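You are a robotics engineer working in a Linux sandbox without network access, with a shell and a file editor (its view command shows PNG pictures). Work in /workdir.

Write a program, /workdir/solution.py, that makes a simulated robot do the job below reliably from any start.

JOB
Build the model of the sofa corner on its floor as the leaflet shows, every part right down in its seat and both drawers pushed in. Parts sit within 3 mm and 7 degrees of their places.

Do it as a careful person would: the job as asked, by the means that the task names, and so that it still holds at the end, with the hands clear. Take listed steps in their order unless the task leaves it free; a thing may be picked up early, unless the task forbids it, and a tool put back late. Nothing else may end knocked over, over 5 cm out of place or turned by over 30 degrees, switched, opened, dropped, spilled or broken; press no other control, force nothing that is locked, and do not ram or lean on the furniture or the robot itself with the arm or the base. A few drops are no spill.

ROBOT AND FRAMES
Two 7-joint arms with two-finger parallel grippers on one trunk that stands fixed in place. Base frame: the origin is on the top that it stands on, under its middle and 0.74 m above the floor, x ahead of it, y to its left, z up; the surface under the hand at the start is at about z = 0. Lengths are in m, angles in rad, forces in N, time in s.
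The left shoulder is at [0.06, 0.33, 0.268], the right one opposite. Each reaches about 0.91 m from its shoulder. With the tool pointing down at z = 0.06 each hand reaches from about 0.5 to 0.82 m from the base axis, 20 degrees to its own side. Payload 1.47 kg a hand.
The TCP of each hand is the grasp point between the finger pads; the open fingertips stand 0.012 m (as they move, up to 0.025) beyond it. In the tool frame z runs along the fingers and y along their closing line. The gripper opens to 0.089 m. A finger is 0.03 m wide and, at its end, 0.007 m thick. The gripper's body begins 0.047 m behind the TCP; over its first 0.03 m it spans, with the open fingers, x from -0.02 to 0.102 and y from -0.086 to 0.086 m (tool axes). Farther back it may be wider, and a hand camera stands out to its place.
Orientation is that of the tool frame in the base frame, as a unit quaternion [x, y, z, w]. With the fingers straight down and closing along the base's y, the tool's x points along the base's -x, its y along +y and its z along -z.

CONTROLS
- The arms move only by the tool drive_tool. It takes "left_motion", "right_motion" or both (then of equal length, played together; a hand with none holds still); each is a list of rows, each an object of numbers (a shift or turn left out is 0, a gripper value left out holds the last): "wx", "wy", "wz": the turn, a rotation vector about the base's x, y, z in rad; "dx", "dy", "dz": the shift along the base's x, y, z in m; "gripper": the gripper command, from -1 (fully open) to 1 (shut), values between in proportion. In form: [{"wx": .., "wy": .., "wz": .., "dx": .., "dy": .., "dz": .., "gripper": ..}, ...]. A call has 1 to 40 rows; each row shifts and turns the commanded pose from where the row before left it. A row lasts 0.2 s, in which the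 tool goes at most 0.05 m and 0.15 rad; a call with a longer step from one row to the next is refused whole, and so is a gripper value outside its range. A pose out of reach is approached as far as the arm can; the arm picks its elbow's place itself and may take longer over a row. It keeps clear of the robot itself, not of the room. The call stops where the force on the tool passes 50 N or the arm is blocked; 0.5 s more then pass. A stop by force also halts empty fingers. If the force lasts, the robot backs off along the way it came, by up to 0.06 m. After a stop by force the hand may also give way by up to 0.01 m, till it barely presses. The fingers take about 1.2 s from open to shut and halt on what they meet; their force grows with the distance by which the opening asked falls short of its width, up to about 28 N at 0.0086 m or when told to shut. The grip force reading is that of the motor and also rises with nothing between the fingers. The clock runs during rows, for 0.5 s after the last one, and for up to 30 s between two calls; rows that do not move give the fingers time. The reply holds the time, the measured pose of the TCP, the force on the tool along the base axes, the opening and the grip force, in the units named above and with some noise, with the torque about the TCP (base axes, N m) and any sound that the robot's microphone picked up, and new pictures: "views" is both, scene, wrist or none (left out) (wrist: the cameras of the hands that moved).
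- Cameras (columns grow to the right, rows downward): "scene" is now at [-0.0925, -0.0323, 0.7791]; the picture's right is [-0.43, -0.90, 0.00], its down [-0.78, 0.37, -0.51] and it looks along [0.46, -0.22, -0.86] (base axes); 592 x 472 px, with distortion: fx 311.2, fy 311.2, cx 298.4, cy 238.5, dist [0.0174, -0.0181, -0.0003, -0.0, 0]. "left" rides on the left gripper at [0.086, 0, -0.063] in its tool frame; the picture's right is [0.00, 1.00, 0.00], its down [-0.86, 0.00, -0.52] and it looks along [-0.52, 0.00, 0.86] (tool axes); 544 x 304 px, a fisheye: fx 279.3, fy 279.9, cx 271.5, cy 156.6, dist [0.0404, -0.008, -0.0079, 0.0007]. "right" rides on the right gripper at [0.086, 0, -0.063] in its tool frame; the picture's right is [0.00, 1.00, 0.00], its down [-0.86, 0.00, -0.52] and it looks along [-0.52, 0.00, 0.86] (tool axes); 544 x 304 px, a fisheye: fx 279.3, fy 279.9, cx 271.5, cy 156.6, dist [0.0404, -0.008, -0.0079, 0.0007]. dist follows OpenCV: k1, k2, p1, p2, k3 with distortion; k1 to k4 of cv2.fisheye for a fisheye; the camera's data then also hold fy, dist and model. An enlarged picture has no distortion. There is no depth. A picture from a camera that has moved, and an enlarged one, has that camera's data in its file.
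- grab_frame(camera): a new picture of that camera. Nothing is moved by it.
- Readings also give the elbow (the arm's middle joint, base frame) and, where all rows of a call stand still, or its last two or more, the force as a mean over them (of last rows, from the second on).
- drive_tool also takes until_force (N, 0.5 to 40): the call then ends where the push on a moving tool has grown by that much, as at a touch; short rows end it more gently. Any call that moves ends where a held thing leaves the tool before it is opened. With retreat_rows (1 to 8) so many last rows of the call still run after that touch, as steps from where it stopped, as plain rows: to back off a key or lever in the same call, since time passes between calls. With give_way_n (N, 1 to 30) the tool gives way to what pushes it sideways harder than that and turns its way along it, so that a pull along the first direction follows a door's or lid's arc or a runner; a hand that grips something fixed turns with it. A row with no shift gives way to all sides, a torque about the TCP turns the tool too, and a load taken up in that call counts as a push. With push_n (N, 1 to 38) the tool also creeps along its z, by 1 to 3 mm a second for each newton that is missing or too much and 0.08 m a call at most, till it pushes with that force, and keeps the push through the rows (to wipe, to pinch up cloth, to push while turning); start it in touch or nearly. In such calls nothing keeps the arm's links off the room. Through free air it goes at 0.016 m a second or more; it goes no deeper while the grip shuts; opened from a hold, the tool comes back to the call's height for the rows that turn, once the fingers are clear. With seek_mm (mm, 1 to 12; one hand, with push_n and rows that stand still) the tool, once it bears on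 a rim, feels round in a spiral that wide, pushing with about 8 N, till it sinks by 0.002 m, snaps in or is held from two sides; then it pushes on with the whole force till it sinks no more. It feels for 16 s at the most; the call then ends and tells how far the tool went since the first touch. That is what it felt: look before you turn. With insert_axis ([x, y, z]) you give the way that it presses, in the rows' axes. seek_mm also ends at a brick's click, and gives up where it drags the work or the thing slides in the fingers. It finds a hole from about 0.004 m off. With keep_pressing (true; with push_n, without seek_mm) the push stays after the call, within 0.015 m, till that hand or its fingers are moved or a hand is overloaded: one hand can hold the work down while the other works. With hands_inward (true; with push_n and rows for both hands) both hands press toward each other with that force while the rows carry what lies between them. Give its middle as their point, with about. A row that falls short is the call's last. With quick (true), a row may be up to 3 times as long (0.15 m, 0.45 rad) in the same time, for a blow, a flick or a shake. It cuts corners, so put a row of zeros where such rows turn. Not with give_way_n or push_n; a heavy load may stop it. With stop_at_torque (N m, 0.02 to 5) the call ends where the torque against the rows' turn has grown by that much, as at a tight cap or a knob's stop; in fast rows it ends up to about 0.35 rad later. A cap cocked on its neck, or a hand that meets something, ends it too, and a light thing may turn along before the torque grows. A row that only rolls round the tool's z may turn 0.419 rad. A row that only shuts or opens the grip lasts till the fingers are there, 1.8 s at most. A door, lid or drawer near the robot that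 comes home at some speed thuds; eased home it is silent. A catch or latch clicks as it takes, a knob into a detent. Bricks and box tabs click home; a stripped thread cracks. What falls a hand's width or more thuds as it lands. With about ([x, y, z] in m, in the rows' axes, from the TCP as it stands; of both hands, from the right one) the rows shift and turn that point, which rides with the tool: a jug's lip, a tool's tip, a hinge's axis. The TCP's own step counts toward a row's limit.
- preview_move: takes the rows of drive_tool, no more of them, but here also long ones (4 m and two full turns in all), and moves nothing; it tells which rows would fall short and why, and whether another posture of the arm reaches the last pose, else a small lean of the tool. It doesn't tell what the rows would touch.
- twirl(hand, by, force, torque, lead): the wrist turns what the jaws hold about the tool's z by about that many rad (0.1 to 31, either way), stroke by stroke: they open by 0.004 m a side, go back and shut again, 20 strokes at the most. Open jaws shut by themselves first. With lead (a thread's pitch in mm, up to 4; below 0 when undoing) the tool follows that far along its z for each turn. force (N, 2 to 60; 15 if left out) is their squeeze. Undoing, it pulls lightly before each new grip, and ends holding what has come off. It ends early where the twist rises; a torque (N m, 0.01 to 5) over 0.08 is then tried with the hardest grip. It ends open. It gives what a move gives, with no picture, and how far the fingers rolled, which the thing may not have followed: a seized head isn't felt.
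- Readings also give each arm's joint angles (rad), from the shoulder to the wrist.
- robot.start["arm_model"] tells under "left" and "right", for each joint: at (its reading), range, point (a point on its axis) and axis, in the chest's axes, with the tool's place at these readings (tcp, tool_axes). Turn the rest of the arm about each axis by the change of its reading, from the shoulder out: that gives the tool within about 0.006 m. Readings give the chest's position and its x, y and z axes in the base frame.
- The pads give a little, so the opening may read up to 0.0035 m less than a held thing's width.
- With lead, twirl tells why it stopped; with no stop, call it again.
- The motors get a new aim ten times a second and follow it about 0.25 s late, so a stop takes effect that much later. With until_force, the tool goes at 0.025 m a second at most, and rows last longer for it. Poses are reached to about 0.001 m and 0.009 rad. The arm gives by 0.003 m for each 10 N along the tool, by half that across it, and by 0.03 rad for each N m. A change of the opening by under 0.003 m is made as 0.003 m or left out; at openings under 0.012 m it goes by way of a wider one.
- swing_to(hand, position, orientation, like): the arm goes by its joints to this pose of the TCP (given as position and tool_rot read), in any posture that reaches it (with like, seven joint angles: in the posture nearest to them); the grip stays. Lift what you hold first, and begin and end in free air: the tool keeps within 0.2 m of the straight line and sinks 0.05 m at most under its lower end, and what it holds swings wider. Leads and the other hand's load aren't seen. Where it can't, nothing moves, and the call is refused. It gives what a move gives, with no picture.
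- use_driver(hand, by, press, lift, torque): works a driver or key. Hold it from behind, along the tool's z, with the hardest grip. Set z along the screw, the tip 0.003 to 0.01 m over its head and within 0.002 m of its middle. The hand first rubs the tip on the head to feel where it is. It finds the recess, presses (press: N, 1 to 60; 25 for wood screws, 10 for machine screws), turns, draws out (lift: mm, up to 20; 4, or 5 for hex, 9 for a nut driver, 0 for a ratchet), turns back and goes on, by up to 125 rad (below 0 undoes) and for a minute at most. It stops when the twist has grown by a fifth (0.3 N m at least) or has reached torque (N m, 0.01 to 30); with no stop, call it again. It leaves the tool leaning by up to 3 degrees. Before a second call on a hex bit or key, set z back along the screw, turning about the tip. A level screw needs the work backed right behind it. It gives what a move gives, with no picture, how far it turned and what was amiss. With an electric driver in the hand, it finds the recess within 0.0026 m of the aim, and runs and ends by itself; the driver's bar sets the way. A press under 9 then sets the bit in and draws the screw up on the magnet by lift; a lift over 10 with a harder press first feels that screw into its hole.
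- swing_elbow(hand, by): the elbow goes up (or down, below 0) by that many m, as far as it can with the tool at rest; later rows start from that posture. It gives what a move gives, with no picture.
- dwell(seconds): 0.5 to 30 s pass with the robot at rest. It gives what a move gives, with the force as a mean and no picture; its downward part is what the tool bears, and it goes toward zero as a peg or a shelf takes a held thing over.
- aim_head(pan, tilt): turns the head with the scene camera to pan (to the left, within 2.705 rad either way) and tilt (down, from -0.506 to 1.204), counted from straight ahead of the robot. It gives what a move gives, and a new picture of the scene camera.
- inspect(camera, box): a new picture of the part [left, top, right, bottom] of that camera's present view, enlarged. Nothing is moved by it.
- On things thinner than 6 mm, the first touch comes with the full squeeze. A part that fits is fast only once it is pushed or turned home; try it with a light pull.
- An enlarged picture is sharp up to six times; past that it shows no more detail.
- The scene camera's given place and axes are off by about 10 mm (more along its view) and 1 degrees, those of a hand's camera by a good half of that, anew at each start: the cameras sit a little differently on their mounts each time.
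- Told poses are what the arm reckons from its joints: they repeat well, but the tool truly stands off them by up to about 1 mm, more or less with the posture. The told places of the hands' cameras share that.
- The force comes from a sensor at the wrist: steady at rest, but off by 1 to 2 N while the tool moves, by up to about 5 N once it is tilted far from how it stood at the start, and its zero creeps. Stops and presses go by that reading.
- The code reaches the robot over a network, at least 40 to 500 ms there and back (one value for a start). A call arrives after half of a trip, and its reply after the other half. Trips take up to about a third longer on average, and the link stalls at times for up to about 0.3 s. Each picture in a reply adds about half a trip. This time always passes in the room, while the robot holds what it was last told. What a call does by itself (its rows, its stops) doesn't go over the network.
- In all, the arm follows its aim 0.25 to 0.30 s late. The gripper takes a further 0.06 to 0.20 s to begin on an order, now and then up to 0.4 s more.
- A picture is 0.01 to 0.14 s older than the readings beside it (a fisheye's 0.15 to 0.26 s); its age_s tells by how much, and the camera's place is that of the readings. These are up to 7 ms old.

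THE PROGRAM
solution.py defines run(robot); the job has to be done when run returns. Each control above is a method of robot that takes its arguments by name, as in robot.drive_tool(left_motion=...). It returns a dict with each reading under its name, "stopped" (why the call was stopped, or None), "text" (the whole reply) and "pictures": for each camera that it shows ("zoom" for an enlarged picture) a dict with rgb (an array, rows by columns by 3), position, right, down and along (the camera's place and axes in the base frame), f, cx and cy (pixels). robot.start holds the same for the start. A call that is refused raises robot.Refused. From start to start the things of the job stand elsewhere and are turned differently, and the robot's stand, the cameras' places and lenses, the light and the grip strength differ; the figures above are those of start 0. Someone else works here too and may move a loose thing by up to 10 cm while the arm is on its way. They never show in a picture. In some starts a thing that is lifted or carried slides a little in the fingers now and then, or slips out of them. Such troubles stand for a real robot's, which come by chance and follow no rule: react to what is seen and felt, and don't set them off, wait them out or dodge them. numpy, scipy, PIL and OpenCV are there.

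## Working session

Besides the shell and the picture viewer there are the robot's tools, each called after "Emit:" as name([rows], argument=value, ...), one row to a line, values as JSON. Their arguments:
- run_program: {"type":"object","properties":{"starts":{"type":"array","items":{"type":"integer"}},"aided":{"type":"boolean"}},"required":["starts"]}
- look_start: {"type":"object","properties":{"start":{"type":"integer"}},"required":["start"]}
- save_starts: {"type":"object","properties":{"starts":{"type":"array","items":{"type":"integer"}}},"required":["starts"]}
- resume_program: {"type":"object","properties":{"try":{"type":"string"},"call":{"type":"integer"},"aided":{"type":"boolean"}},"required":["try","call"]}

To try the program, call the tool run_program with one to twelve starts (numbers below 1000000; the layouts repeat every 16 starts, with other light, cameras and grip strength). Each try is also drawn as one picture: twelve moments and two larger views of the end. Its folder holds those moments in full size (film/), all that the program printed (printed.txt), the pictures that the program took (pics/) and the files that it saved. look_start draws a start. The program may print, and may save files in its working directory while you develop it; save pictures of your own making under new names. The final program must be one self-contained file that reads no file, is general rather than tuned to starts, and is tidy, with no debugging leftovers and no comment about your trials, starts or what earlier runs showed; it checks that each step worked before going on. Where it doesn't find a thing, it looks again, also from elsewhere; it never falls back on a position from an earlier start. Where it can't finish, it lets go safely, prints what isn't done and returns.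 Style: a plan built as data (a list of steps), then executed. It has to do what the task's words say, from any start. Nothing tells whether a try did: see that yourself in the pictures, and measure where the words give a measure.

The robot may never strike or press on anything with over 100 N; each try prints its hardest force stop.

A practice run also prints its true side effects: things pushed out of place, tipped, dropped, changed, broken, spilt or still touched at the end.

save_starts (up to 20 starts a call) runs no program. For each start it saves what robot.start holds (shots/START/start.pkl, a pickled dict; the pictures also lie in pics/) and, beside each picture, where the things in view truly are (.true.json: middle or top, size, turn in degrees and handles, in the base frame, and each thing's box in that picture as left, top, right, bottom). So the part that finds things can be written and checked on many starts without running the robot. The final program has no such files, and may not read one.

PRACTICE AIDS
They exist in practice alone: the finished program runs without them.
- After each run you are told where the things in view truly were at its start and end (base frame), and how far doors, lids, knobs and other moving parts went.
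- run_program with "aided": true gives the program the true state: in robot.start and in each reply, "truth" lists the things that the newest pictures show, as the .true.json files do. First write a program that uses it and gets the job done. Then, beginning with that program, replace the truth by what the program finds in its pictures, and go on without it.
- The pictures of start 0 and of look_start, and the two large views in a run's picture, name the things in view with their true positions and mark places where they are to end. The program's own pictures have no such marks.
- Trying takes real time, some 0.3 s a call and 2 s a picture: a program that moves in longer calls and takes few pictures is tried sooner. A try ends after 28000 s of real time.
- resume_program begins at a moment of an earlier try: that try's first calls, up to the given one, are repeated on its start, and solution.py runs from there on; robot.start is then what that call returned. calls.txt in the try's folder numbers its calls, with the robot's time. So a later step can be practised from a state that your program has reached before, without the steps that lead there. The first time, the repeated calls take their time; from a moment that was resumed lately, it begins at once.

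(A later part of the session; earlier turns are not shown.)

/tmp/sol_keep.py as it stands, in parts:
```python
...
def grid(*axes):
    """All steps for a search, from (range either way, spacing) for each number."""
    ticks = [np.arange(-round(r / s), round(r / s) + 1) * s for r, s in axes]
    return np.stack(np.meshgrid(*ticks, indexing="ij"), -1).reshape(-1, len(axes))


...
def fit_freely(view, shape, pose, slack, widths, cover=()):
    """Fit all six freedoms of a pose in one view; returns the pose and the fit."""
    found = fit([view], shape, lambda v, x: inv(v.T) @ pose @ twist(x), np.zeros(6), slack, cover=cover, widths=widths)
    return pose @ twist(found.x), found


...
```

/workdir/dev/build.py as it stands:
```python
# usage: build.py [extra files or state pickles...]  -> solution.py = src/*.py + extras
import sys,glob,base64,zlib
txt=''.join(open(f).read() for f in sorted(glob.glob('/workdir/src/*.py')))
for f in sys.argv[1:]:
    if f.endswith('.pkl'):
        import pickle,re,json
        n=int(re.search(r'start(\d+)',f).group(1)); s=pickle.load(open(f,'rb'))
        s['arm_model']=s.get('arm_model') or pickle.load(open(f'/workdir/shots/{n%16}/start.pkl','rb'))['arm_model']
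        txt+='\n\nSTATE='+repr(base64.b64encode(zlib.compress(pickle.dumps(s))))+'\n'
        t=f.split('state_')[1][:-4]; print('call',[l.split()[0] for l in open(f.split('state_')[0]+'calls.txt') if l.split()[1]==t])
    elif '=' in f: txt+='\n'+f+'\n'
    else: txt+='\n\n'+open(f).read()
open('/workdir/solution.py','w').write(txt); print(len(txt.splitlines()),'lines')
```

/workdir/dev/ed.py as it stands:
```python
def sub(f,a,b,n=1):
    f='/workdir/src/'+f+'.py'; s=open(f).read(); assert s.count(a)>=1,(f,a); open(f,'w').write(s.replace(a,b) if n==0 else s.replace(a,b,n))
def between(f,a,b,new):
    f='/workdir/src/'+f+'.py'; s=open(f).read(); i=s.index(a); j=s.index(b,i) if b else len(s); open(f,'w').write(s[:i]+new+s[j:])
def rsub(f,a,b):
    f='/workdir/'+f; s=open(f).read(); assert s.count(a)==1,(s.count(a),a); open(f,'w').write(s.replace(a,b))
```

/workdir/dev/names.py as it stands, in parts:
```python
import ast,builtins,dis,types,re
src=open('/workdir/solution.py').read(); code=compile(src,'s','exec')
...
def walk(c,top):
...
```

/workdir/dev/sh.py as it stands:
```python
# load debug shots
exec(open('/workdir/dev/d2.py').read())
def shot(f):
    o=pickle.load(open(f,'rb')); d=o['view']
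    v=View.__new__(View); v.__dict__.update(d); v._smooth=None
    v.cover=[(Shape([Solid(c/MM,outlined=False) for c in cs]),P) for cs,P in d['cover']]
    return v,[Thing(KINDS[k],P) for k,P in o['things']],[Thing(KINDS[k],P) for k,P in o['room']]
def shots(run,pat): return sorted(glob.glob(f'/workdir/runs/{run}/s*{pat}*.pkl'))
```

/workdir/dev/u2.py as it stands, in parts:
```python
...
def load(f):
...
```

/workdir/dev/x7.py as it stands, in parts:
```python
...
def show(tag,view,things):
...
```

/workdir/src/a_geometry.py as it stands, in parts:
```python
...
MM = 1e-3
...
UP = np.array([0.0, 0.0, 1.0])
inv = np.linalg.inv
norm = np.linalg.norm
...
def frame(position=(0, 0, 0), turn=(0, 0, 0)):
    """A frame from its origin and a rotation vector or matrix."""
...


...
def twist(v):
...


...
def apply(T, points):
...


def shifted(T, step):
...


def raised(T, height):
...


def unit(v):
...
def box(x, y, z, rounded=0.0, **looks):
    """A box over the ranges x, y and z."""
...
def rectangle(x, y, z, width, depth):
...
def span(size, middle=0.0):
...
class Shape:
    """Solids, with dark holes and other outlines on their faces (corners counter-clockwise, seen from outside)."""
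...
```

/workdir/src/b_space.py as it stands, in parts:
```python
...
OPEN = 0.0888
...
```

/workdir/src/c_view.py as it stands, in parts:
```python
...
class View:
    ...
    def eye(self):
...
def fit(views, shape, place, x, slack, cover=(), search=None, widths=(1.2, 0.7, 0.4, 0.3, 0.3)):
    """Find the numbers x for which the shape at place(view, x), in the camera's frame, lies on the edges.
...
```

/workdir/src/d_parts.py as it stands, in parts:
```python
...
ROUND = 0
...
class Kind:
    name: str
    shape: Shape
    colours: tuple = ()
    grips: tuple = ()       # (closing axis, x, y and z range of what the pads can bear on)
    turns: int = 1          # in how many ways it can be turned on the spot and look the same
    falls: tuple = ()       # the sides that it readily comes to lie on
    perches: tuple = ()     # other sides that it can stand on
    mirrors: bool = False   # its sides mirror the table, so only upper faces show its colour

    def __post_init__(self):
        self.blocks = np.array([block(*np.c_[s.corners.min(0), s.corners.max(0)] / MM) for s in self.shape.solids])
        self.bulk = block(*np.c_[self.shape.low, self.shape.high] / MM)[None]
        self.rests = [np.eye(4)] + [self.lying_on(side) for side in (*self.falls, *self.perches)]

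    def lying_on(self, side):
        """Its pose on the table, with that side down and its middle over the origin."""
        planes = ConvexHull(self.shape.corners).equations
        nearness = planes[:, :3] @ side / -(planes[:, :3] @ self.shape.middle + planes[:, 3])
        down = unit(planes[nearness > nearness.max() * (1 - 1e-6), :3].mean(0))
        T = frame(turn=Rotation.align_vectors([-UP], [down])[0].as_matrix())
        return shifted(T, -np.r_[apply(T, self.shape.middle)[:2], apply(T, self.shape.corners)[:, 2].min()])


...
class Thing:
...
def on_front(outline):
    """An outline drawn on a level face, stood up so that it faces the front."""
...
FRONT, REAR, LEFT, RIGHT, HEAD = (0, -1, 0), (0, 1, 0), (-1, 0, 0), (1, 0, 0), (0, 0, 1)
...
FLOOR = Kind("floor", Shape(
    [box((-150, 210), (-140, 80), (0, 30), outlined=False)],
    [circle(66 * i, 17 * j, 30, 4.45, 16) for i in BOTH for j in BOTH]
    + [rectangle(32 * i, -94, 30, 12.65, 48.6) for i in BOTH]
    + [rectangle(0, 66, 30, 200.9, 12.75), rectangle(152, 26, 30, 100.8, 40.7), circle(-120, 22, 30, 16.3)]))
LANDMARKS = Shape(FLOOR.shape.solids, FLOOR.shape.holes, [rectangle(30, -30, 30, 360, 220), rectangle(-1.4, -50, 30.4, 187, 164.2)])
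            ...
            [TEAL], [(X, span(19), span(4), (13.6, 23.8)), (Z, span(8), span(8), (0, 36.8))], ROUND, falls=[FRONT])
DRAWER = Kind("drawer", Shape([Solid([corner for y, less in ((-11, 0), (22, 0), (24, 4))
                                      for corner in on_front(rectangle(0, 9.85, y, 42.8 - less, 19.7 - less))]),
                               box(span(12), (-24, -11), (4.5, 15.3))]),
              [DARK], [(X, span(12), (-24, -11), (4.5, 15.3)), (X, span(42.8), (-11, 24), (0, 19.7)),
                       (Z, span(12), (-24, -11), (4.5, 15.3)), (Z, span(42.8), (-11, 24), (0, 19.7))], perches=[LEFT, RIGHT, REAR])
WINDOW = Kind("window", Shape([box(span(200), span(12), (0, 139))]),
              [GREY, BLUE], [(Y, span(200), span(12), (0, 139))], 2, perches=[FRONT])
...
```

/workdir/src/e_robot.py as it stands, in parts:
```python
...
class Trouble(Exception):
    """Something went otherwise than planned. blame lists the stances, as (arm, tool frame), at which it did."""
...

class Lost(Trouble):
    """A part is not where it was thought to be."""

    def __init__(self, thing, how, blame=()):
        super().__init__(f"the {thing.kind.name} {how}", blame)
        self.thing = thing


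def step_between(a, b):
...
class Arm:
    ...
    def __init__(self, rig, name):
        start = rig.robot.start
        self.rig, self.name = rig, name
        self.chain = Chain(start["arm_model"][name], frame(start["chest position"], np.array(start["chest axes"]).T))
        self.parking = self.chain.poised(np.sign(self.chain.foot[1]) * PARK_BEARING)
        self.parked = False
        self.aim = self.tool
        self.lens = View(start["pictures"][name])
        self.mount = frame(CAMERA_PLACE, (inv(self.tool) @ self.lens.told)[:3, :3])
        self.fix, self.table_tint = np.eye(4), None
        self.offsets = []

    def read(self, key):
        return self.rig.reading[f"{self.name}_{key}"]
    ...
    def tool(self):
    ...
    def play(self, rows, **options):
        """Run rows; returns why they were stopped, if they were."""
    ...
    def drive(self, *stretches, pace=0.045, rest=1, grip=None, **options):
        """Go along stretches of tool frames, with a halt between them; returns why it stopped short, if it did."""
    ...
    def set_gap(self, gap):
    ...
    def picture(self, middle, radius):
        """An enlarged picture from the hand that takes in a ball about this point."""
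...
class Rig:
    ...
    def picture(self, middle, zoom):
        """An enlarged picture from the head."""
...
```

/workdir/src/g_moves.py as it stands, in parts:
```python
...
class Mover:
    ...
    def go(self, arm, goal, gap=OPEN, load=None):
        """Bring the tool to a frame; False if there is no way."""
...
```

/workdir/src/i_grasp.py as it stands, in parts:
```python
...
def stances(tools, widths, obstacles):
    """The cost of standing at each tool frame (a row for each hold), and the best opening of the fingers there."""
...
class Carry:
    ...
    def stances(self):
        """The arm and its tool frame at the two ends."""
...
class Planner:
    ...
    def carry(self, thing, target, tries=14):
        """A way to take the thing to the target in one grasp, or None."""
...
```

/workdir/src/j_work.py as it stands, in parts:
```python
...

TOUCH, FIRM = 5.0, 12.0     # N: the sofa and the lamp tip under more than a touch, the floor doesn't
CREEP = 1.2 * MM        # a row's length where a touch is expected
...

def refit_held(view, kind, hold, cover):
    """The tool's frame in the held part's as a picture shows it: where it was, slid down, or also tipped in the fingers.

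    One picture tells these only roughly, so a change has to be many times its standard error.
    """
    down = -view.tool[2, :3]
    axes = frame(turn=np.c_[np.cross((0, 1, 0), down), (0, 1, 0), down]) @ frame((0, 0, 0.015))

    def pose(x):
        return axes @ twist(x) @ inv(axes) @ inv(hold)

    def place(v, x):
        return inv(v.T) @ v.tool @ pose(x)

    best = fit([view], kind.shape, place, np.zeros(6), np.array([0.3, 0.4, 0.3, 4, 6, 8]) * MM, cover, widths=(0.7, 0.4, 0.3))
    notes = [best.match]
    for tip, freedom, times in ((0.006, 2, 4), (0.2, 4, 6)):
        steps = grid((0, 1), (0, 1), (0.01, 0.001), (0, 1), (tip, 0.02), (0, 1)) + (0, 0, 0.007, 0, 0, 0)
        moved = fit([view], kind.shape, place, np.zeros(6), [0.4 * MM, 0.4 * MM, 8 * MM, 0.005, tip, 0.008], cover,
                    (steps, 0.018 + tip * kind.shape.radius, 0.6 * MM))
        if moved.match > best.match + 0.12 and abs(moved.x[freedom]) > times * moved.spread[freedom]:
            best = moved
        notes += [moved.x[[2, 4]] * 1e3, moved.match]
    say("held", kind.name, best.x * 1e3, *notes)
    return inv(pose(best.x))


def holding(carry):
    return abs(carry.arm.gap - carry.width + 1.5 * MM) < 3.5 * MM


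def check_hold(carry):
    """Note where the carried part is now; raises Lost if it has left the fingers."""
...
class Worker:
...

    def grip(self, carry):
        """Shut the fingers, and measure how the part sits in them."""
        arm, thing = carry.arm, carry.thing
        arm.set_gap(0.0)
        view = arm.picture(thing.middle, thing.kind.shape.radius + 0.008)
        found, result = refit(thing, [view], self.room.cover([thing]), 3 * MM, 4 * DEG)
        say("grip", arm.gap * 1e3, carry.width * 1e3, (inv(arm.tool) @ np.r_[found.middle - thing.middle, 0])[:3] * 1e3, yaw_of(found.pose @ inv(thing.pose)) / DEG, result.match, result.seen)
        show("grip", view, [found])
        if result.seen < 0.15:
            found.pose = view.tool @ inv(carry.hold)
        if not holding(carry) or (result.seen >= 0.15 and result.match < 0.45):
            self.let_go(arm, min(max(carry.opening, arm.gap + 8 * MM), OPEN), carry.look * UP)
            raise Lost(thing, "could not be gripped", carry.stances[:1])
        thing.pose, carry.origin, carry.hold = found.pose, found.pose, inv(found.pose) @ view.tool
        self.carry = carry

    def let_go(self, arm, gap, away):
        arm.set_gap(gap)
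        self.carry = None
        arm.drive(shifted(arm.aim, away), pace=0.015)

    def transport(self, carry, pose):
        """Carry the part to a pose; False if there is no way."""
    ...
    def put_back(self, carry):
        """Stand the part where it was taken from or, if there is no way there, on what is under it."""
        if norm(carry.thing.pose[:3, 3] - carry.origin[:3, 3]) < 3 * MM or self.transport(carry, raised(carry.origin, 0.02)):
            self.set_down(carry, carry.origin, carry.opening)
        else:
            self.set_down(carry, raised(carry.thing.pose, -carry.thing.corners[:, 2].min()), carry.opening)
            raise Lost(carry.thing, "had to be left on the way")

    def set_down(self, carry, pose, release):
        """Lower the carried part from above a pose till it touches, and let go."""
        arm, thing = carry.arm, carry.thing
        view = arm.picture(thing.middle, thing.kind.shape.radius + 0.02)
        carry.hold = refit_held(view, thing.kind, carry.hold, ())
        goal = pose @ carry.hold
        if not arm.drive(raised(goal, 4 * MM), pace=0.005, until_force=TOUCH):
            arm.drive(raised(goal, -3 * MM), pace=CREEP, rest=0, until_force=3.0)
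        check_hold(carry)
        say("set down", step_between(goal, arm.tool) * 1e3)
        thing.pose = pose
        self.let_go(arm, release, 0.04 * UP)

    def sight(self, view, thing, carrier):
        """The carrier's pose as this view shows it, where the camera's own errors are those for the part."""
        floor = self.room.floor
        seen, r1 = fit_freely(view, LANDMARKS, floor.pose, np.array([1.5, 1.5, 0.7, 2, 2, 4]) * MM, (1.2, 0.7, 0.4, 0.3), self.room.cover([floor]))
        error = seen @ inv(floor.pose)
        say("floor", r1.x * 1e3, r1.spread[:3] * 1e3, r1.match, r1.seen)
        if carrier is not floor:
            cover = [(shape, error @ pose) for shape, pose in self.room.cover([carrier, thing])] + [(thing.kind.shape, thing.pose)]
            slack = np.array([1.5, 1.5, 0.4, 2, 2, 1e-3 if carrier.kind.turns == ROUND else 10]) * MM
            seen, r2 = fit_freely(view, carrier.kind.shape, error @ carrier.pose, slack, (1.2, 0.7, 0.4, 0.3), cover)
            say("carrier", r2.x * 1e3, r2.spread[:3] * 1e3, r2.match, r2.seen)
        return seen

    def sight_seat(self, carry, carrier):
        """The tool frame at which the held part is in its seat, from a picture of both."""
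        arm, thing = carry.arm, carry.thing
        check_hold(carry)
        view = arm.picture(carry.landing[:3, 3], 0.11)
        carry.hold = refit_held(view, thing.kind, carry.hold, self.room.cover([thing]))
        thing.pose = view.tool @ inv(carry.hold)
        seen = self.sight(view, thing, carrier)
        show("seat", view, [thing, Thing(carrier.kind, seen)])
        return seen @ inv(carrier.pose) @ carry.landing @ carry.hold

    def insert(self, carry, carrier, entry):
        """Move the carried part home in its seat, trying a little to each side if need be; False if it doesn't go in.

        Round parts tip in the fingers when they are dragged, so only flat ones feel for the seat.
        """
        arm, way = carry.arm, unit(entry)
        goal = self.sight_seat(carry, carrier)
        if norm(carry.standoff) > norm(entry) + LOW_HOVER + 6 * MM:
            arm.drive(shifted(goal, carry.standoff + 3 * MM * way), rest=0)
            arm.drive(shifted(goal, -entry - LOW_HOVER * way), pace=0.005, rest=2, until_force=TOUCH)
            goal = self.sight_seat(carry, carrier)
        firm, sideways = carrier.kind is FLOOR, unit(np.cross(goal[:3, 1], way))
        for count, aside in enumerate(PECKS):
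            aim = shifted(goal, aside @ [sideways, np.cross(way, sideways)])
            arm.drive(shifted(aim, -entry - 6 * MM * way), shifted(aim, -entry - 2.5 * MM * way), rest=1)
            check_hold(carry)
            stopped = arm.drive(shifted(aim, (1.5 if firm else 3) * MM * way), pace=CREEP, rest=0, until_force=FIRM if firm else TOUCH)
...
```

```bash
cd /workdir; cat > /tmp/e3.py <<'EOF'
exec(open('/workdir/dev/ed.py').read())
between('j_work','def refit_held(view','def holding(carry)','''def fit_held(view, kind, hold, slack, cover, start=(0,) * 6, steps=None):
    """Fit a held part's shifts along the pads, across them and down, and its turns about these; returns the hold and the fit."""
    down = unit(-view.tool[2, :3] * (1, 0, 1))
    axes = frame(turn=np.c_[np.cross((0, 1, 0), down), (0, 1, 0), down]) @ frame((0, 0, 0.015))

    def pose(x):
        return axes @ twist(x) @ inv(axes) @ inv(hold)

    search = None if steps is None else (steps, steps.max(0) @ np.repeat((1, 2 * kind.shape.radius), 3) + 2 * MM, 0.6 * MM)
    found = fit([view], kind.shape, lambda v, x: inv(v.T) @ v.tool @ pose(x), start, np.array(slack) * MM, cover, search, (0.7, 0.4, 0.3))
    return inv(pose(found.x)), found


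def refit_held(view, kind, hold, cover):
    """The hold as a picture shows it: as it was, slid down, or also tipped in the fingers; and the fit.

    One picture tells these only roughly, so a change has to be many times its standard error.
    """
    best = fit_held(view, kind, hold, (0.3, 0.4, 0.3, 4, 6, 8), cover)
    notes = [best[1].match]
    for tips, (give, tip), freedom, times in (((0,), (0.4, 6), 2, 4), ((-0.14, 0, 0.14), (0.6, 70), 4, 6)):
        if best[1].match > 0.88:
            break
        steps = grid((0, 1), (0, 1), (4 * MM, 1 * MM), (0, 1), (tip * MM, 0.02), (0, 1))
        moved = max((fit_held(view, kind, hold, (give, 0.4, 5, 5, tip, 8), cover, (0, 0, sag * MM, 0, turn, 0), steps)
                     for sag in (1, 9, 17) for turn in tips), key=lambda pair: pair[1].evidence)
        if moved[1].match > best[1].match + 0.12 and abs(moved[1].x[freedom]) > times * moved[1].spread[freedom]:
            best = moved
        notes += [moved[1].x[[2, 4]] * 1e3, moved[1].match]
    say("held", kind.name, best[1].x * 1e3, *notes)
    return best


''')
between('j_work','    def grip(self, carry):','    def let_go(','''    def grip(self, carry):
        """Shut the fingers, which square and centre the part, and measure where along the pads it sits."""
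        arm, thing = carry.arm, carry.thing
        arm.set_gap(0.0)
        view = arm.picture(thing.middle, thing.kind.shape.radius + 0.008)
        off = step_between(np.eye(4), inv(thing.pose @ carry.hold) @ view.tool)
        expected = carry.hold @ twist(off * (1, 0, 1, 0, 1, 0) - (0, np.median(arm.centres), 0, 0, 0, 0))
        steps = grid((2.5 * MM, 0.5 * MM), (0.5 * MM, 0.5 * MM), *[(0, 1)] * 4)
        hold, result = fit_held(view, thing.kind, expected, (1.5, 0.4, 0.3, 3, 4, 6), self.room.cover([thing]), steps=steps)
        say("grip", arm.gap * 1e3, carry.width * 1e3, result.x * 1e3, np.median(arm.centres) * 1e3, result.match, result.seen)
        show("grip", view, [Thing(thing.kind, view.tool @ inv(hold))])
        if not holding(carry) or (result.seen >= 0.15 and result.match < 0.45):
            self.let_go(arm, min(max(carry.opening, arm.gap + 8 * MM), OPEN), carry.look * UP)
            raise Lost(thing, "could not be gripped", carry.stances[:1])
        if result.match > 0.85 and result.spread[1] < 0.2 * MM:
            arm.centres.append(np.median(arm.centres) + result.x[1])
        carry.hold = hold if result.seen >= 0.15 else expected
        thing.pose = carry.origin = view.tool @ inv(carry.hold)
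        self.carry = carry

''')
sub('e_robot','''        self.offsets = []
''','''        self.offsets = []
        self.centres = [0.0]    # where on the closing line the camera has seen the middles of gripped parts
''')
between('j_work','    def set_down(self','    def sight(self','''    def set_down(self, carry, pose, release):
        """Lower the carried part from above a pose till it touches, and let go."""
        arm, thing = carry.arm, carry.thing
        view = arm.picture(thing.middle, thing.kind.shape.radius + 0.03)
        carry.hold, result = refit_held(view, thing.kind, carry.hold, ())
        goal, leeway = pose @ carry.hold, 4 * MM if result.match > FAIR else SAG
        if arm.aim[2, 3] < goal[2, 3] + leeway or not arm.drive(raised(goal, leeway), pace=0.005, until_force=TOUCH):
            arm.drive(raised(goal, -leeway), pace=CREEP, rest=0, until_force=LIGHT)
        check_hold(carry)
        say("set down", step_between(goal, arm.tool) * 1e3)
        thing.pose = pose
        self.let_go(arm, release, 0.04 * UP)
        if result.match < SURE or abs(result.x[4]) > 0.04:
            raise Lost(thing, "may have toppled")

''')
sub('j_work','self.transport(carry, raised(carry.origin, 0.02))','self.transport(carry, raised(carry.origin, SAG + 5 * MM))')
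between('j_work','    def sight(self',None,'''    def sight(self, view, thing, carrier):
        """The carrier's pose as this view shows it, where the camera's own errors are those for the part."""
        floor = self.room.floor
        seen, result = fit_freely(view, LANDMARKS, floor.pose, np.array([1.5, 1.5, 0.7, 2, 2, 4]) * MM, (1.2, 0.7, 0.4, 0.3), self.room.cover([floor]))
        error = seen @ inv(floor.pose)
        say("floor", result.x * 1e3, result.spread[:3] * 1e3, result.match, result.seen)
        if carrier is not floor:
            cover = [(shape, error @ pose) for shape, pose in self.room.cover([carrier, thing])] + [(thing.kind.shape, thing.pose)]
            slack = np.array([1.5, 1.5, 0.4, 2, 2, 1e-3 if carrier.kind.turns == ROUND else 10]) * MM
            seen, result = fit_freely(view, carrier.kind.shape, error @ carrier.pose, slack, (1.2, 0.7, 0.4, 0.3), cover)
            say("carrier", result.x * 1e3, result.spread[:3] * 1e3, result.match, result.seen)
            if result.seen > 0.1 and result.match < 0.55:
                raise Disturbed(f"the {carrier.kind.name} doesn't look as it did")
        return seen

    def sight_seat(self, carry, carrier):
        """The tool frame at which the held part is in its seat, from a picture of both."""
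        arm, thing = carry.arm, carry.thing
        check_hold(carry)
        view = arm.picture(carry.landing[:3, 3], 0.11)
        carry.hold, result = refit_held(view, thing.kind, carry.hold, self.room.cover([thing]))
        thing.pose = view.tool @ inv(carry.hold)
        show("seat", view, [thing])
        if result.seen > 0.1 and result.match < FAIR:
            raise Trouble(f"the {thing.kind.name} has shifted in the fingers", carry.stances[1:])
        return self.sight(view, thing, carrier) @ inv(carrier.pose) @ carry.landing @ carry.hold

    def insert(self, carry, carrier, entry):
        """Move the carried part home in its seat, trying a little to each side if need be; False if it doesn't go in.

        A round part sinks home by itself once it has entered. It tips in the fingers when dragged, so only flat ones feel for the seat.
        """
        arm, way, depth = carry.arm, unit(entry), norm(entry)
        goal = self.sight_seat(carry, carrier)
        if norm(carry.standoff) > depth + LOW_HOVER + 6 * MM:
            arm.drive(shifted(goal, carry.standoff + 3 * MM * way), rest=0)
            arm.drive(shifted(goal, -entry - LOW_HOVER * way), pace=0.005, rest=2, until_force=TOUCH)
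            goal = self.sight_seat(carry, carrier)
        is_round, firm, sideways = carry.thing.kind.turns == ROUND, carrier.kind is FLOOR, unit(np.cross(goal[:3, 1], way))
        force = LIGHT if entry[2] == 0 else TOUCH if not firm else FIRM if is_round else (TOUCH + FIRM) / 2
        for count, aside in enumerate(PECKS):
            aim = shifted(goal, aside @ [sideways, np.cross(way, sideways)])
            arm.drive(shifted(aim, -entry - 6 * MM * way), shifted(aim, -entry - 2.5 * MM * way), rest=1)
            check_hold(carry)
            stopped = arm.drive(shifted(aim, (1.5 if firm else 3) * MM * way), pace=CREEP, rest=0, until_force=force)
            check_hold(carry)
            short = (goal[:3, 3] - arm.tool[:3, 3]) @ way
            say("insert", bool(stopped), "short", short * 1e3, "off", step_between(goal, arm.tool) * 1e3, arm.force)
            if count and firm and not is_round and short > SEATED:
                arm.play([{}] * 2, push_n=10, seek_mm=3, insert_axis=way.tolist())
                check_hold(carry)
                short = (goal[:3, 3] - arm.tool[:3, 3]) @ way
                say("seek", step_between(goal, arm.tool) * 1e3, arm.rig.reading["stopped"])
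            if short < (depth - ENTERED if is_round else SEATED):
                return True
            arm.drive(shifted(arm.aim, -(max(depth - short, 0) + LOW_HOVER) * way), pace=0.004, rest=2)
            goal = self.sight_seat(carry, carrier)
        return False

    def seat(self, carry, carrier, entry):
        """Put the carried part home and let go; its pose is then the one that a last picture shows."""
        arm, thing = carry.arm, carry.thing
        try:
            if not self.insert(carry, carrier, entry):
                thing.doubt = True
                raise Disturbed(f"the {thing.kind.name} doesn't go into its seat", carry.stances[1:])
        except Trouble:
            arm.drive(raised(shifted(carry.landing, carry.standoff), 5 * MM) @ carry.hold, pace=0.01)
            raise
        thing.pose = carry.landing
        self.let_go(arm, carry.release, -0.012 * unit(entry))
        arm.drive(raised(arm.aim, 0.04), rest=2)
        view = arm.picture(thing.middle, max(thing.kind.shape.radius + 0.03, 0.09))
        error = self.sight(view, thing, self.room.floor) @ inv(self.room.floor.pose)
        cover = [(shape, error @ pose) for shape, pose in self.room.cover([thing])]
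        slack = np.array([2, 2, 1, 20, 20, 1e-3 if thing.kind.turns == ROUND else 20]) * MM
        pose, result = fit_freely(view, thing.kind.seated_shape, error @ carry.landing, slack, (1.5, 1, 0.6, 0.4), cover)
        say("after", result.x * 1e3, result.match, result.seen)
        show("after", view, [Thing(thing.kind, pose)])
        if result.match < SURE or result.seen < 0.1 or norm(result.x[:3]) > 2 * MM:
            raise Lost(thing, "is not clearly seen in its seat")
        thing.pose = inv(error) @ pose
''')
between('j_work','TOUCH, FIRM =','def fit_held','''LIGHT, TOUCH, FIRM = 3.0, 5.0, 12.0     # N: the sideboard rocks under a light push, the sofa and the lamp under more than a touch
CREEP = 1.2 * MM        # a row's length where a touch is expected
LOW_HOVER = 7 * MM      # how far before the mouth of the seat the last picture is taken
SEATED = 1.5 * MM       # how far short of the end of its way a part may stop
ENTERED = 2.5 * MM      # from this depth on a round part stands in its seat
SAG = 20 * MM           # how far a part may have slid in the fingers unseen
PECKS = np.array([(0, 0), (0, 0), (1.3, 0), (-1.3, 0), (0, 1.1), (0, -1.1)]) * MM
SURE, FAIR = 0.72, 0.62     # the least matches of a part that is surely, or fairly likely, where it is thought to be


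''')
sub('e_robot','''class Lost(Trouble):''','''class Disturbed(Trouble):
    """What is built may have been moved."""


class Lost(Trouble):''')
sub('d_parts','''    mirrors: bool = False   # its sides mirror the table, so only upper faces show its colour

    def __post_init__(self):
''','''    mirrors: bool = False   # its sides mirror the table, so only upper faces show its colour
    seated_shape: Shape = None      # what shows of it in its seat, if not all

    def __post_init__(self):
        self.seated_shape = self.seated_shape or self.shape
''')
sub('d_parts','''DRAWER = Kind(''','''KNOB = box(span(12), (-24, -11), (4.5, 15.3))
DRAWER = Kind(''')
sub('d_parts','''                                      for corner in on_front(rectangle(0, 9.85, y, 42.8 - less, 19.7 - less))]),
                               box(span(12), (-24, -11), (4.5, 15.3))]),''','''                                      for corner in on_front(rectangle(0, 9.85, y, 42.8 - less, 19.7 - less))]), KNOB]),''')
sub('d_parts','''(0, 19.7))], perches=[LEFT, RIGHT, REAR])''','''(0, 19.7))],
              perches=[LEFT, RIGHT, REAR], seated_shape=Shape([KNOB]))''')
EOF
python /tmp/e3.py; python dev/build.py dev/x7.py; python dev/names.py
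cat > dev/u6.py <<'EOF'
exec(open('/workdir/dev/sh.py').read())
import collections
notes=[]
def say(*a): notes.append(' '.join(f'{x:.2f}' if isinstance(x,float) else str(x) for x in a))
np.set_printoptions(precision=1,suppress=True)
def snapped(kind,L):
    ax=np.argmax(np.abs(L[1,:3])); L=L.copy()
    if kind.turns==ROUND and ax!=2: c=(0,0,(inv(L)@np.r_[0,0,0.015,1])[2])
    else:
        g=min((g for g in kind.grips if g[0]==ax), key=lambda g:abs(apply(L,np.mean(g[1:],1)*MM)[0])); c=np.mean(g[1:],1)*MM
        a=L[:3,ax]*np.sign(L[1,ax]); L=frame(turn=np.cross(a,(0,1,0)))@L
    L[1,3]-=apply(L,c)[1]; return L
M=collections.defaultdict(list)
for d in sorted(glob.glob('/workdir/runs/035_start*')):
    fs=sorted(glob.glob(d+'/s*_*.pkl')); cen={0:[0.],1:[0.]}
    for f,g in zip(fs,fs[1:]):
        if '_grip_' not in f: continue
        v,(t,),room=shot(f); arm=int(pickle.load(open(f,'rb'))['state']['arms'][0][4]); me=min((r for r in room if r.kind is t.kind),key=lambda r:norm(r.middle-t.middle))
        cover=[(r.kind.shape,r.pose) for r in room if r is not me]
        L=snapped(t.kind,inv(v.tool)@t.pose); L[1,3]+=np.median(cen[arm]); L[0,3]+=np.random.normal()*0.7*MM
        steps = grid((2.5 * MM, 0.5 * MM), (0.5 * MM, 0.5 * MM), *[(0, 1)] * 4)
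        hold,r=fit_held(v,t.kind,inv(L),(1.5,0.4,0.3,3,4,6),cover,steps=steps)
        if r.match>0.85 and r.spread[1]<0.2*MM: cen[arm].append(np.median(cen[arm])+r.x[1])
        dd=(inv(v.tool)@np.r_[apply(v.tool@inv(hold),t.kind.shape.middle)-t.middle,0])[:3]*1e3
        M['g'+t.kind.name].append(r.match)
        if r.match<0.7 or norm(dd)>0.7: print(f[-35:],'grip',dd,round(r.match,2))
        if '_seat_' in g:
            v,_,room=shot(g); h,r=refit_held(v,t.kind,hold,cover); M['h'+t.kind.name].append(r.match)
            if r.match<0.72 or norm(r.x[:3])>1*MM or abs(r.x[4])>0.015: print(g[-35:],notes[-1])
for k,v in sorted(M.items()): print(k,np.sort(v)[:4].round(2).tolist(),np.median(v).round(2),end='; ')
EOF
time python dev/u6.py
```

```text
2476 lines
undefined {'STATE'}
unused ['run']
/runs/035_start16/s028_seat_pad.pkl held pad [-0.1 -0.3  3.3  0.7  0.3  0.5] 0.44 [3.3 0.3] 0.87 [ 3.7 -4.7] 0.87
s/035_start16/s045_grip_trestle.pkl grip [ 0.7 -0.1 -0.7] 0.84
s/035_start16/s046_seat_trestle.pkl held trestle [  0.1   0.2  18.   -3.9 -56.6   3.1] 0.35 [18.5 -1.3] 0.58 [ 18.  -56.6] 0.81
s/035_start16/s050_grip_trestle.pkl grip [ 0.5 -0.  -0.7] 0.92
/035_start18/s056_grip_tabletop.pkl grip [-0.3  0.3  0.6] 0.76
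035_start18/s061_seat_lampstand.pkl held lamp stand [  0.   -0.2  16.    2.4 -70.1   0.2] 0.33 [11.6  0.8] 0.68 [ 16.  -70.1] 0.92
035_start18/s074_grip_lampshade.pkl grip [-0.5 -0.   0.7] 0.72
runs/035_start19/s035_grip_back.pkl grip [ 1.6 -0.  -0. ] 0.93
s/035_start19/s066_seat_trestle.pkl held trestle [ 0.1  0.1  0.1 -0.2 -2.   1.1] 0.64 [ 0.  -2.1] 0.64 [  0.1 -32.5] 0.72
035_start19/s074_seat_lampstand.pkl held lamp stand [-0.  -0.2  5.6  2.4 -1.7  0. ] 0.28 [ 5.6 -1.7] 0.91
ns/035_start19/s090_grip_drawer.pkl grip [ 0.8  0.6 -0.4] 0.9
/035_start20/s057_grip_tabletop.pkl grip [-1.   0.   0.1] 0.82
ns/035_start20/s077_grip_drawer.pkl grip [ 0.3 -2.  -0.2] 0.94
ns/035_start20/s087_grip_drawer.pkl grip [ 0.4  2.9 -0.3] 0.94
/runs/035_start22/s002_grip_leg.pkl grip [-0.7 -0.1  0.6] 0.97
s/035_start22/s048_grip_trestle.pkl grip [ 0.5  0.  -0.6] 0.87
ns/035_start22/s091_grip_drawer.pkl grip [ 0.4 -0.1 -0.6] 0.95
ns/035_start22/s093_grip_drawer.pkl grip [ 0.6  0.9 -0.3] 0.93
/runs/035_start23/s010_grip_leg.pkl grip [-0.6  0.1  0.4] 0.96
035_start23/s065_seat_lampstand.pkl held lamp stand [ 0.  -0.1 13.5  1.4 -0.2  0.8] 0.18 [13.5 -0.2] 0.90
ns/035_start23/s088_grip_drawer.pkl grip [ 0.6 -0.  -0.4] 0.92
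ns/035_start23/s093_seat_window.pkl held window [-0.   0.1  4.1  0.2  0.7  1.8] 0.63 [4.1 0.7] 1.00
/runs/035_start24/s015_seat_leg.pkl held leg [-0.1 -0.  -2.  -0.5 -0.9  0. ] 0.51 [-2.  -0.9] 0.99
runs/035_start24/s031_seat_back.pkl held back [ 0.  -0.1  7.  -0.3  0.7 -0.4] 0.74 [7.  0.7] 0.93
s/035_start24/s040_seat_armrest.pkl held armrest [-0.  -0.1  6.8  0.7  0.  -1.3] 0.60 [6.8 0. ] 0.92
/runs/035_start30/s014_grip_leg.pkl grip [ 0.6  0.3 -0. ] 0.86
runs/035_start30/s018_grip_base.pkl grip [-0.8  0.2  0.4] 0.9
/runs/035_start30/s026_grip_pad.pkl grip [-0.6 -0.4  0.8] 0.99
runs/035_start30/s030_grip_back.pkl grip [ 1.1  0.1 -0. ] 0.95
s/035_start30/s062_grip_trestle.pkl grip [-0.8 -0.   0.9] 0.88
runs/035_start30/s082_grip_vase.pkl grip [-0.9 -0.3  0.5] 0.95
ns/035_start30/s095_grip_window.pkl grip [-0.9 -0.2  0. ] 0.92
garmrest [0.98, 0.98, 0.98, 0.98] 0.99; gback [0.9, 0.9, 0.93, 0.95] 0.97; gbase [0.9, 0.97, 0.97, 0.98] 0.98; gdrawer [0.75, 0.82, 0.87, 0.89] 0.92; glamp stand [0.81, 0.85, 0.9, 0.93] 0.93; glampshade [0.72, 0.83, 0.92, 0.93] 0.94; gleg [0.8, 0.82, 0.83, 0.83] 0.97; gpad [0.91, 0.94, 0.97, 0.98] 0.99; gsideboard [0.81, 0.83, 0.86, 0.87] 0.86; gtable top [0.76, 0.82, 0.85, 0.93] 0.93; gtrestle [0.75, 0.76, 0.78, 0.84] 0.89; gvase [0.95, 0.96, 0.96, 0.98] 0.97; gwindow [0.92, 0.97, 0.98, 0.99] 0.98; harmrest [0.78, 0.91, 0.92, 0.95] 0.99; hback [0.81, 0.82, 0.89, 0.93] 0.93; hbase [0.94, 0.97, 0.98, 0.98] 0.98; hdrawer [0.76, 0.78, 0.79, 0.81] 0.84; hlamp stand [0.9, 0.91, 0.92, 0.92] 0.92; hlampshade [0.75, 0.91, 0.91, 0.93] 0.93; hleg [0.79, 0.84, 0.87, 0.87] 0.99; hpad [0.72, 0.82, 0.87, 0.89] 0.94; hsideboard [0.84, 0.88, 0.89, 0.9] 0.89; htable top [0.81, 0.82, 0.9, 0.96] 0.96; htrestle [0.64, 0.75, 0.78, 0.79] 0.81; hvase [0.91, 0.94, 0.96, 0.97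] 0.97; hwindow [0.99, 0.99, 0.99, 0.99] 0.99; 
real	0m22.666s
user	0m21.423s
sys	0m0.709s
```

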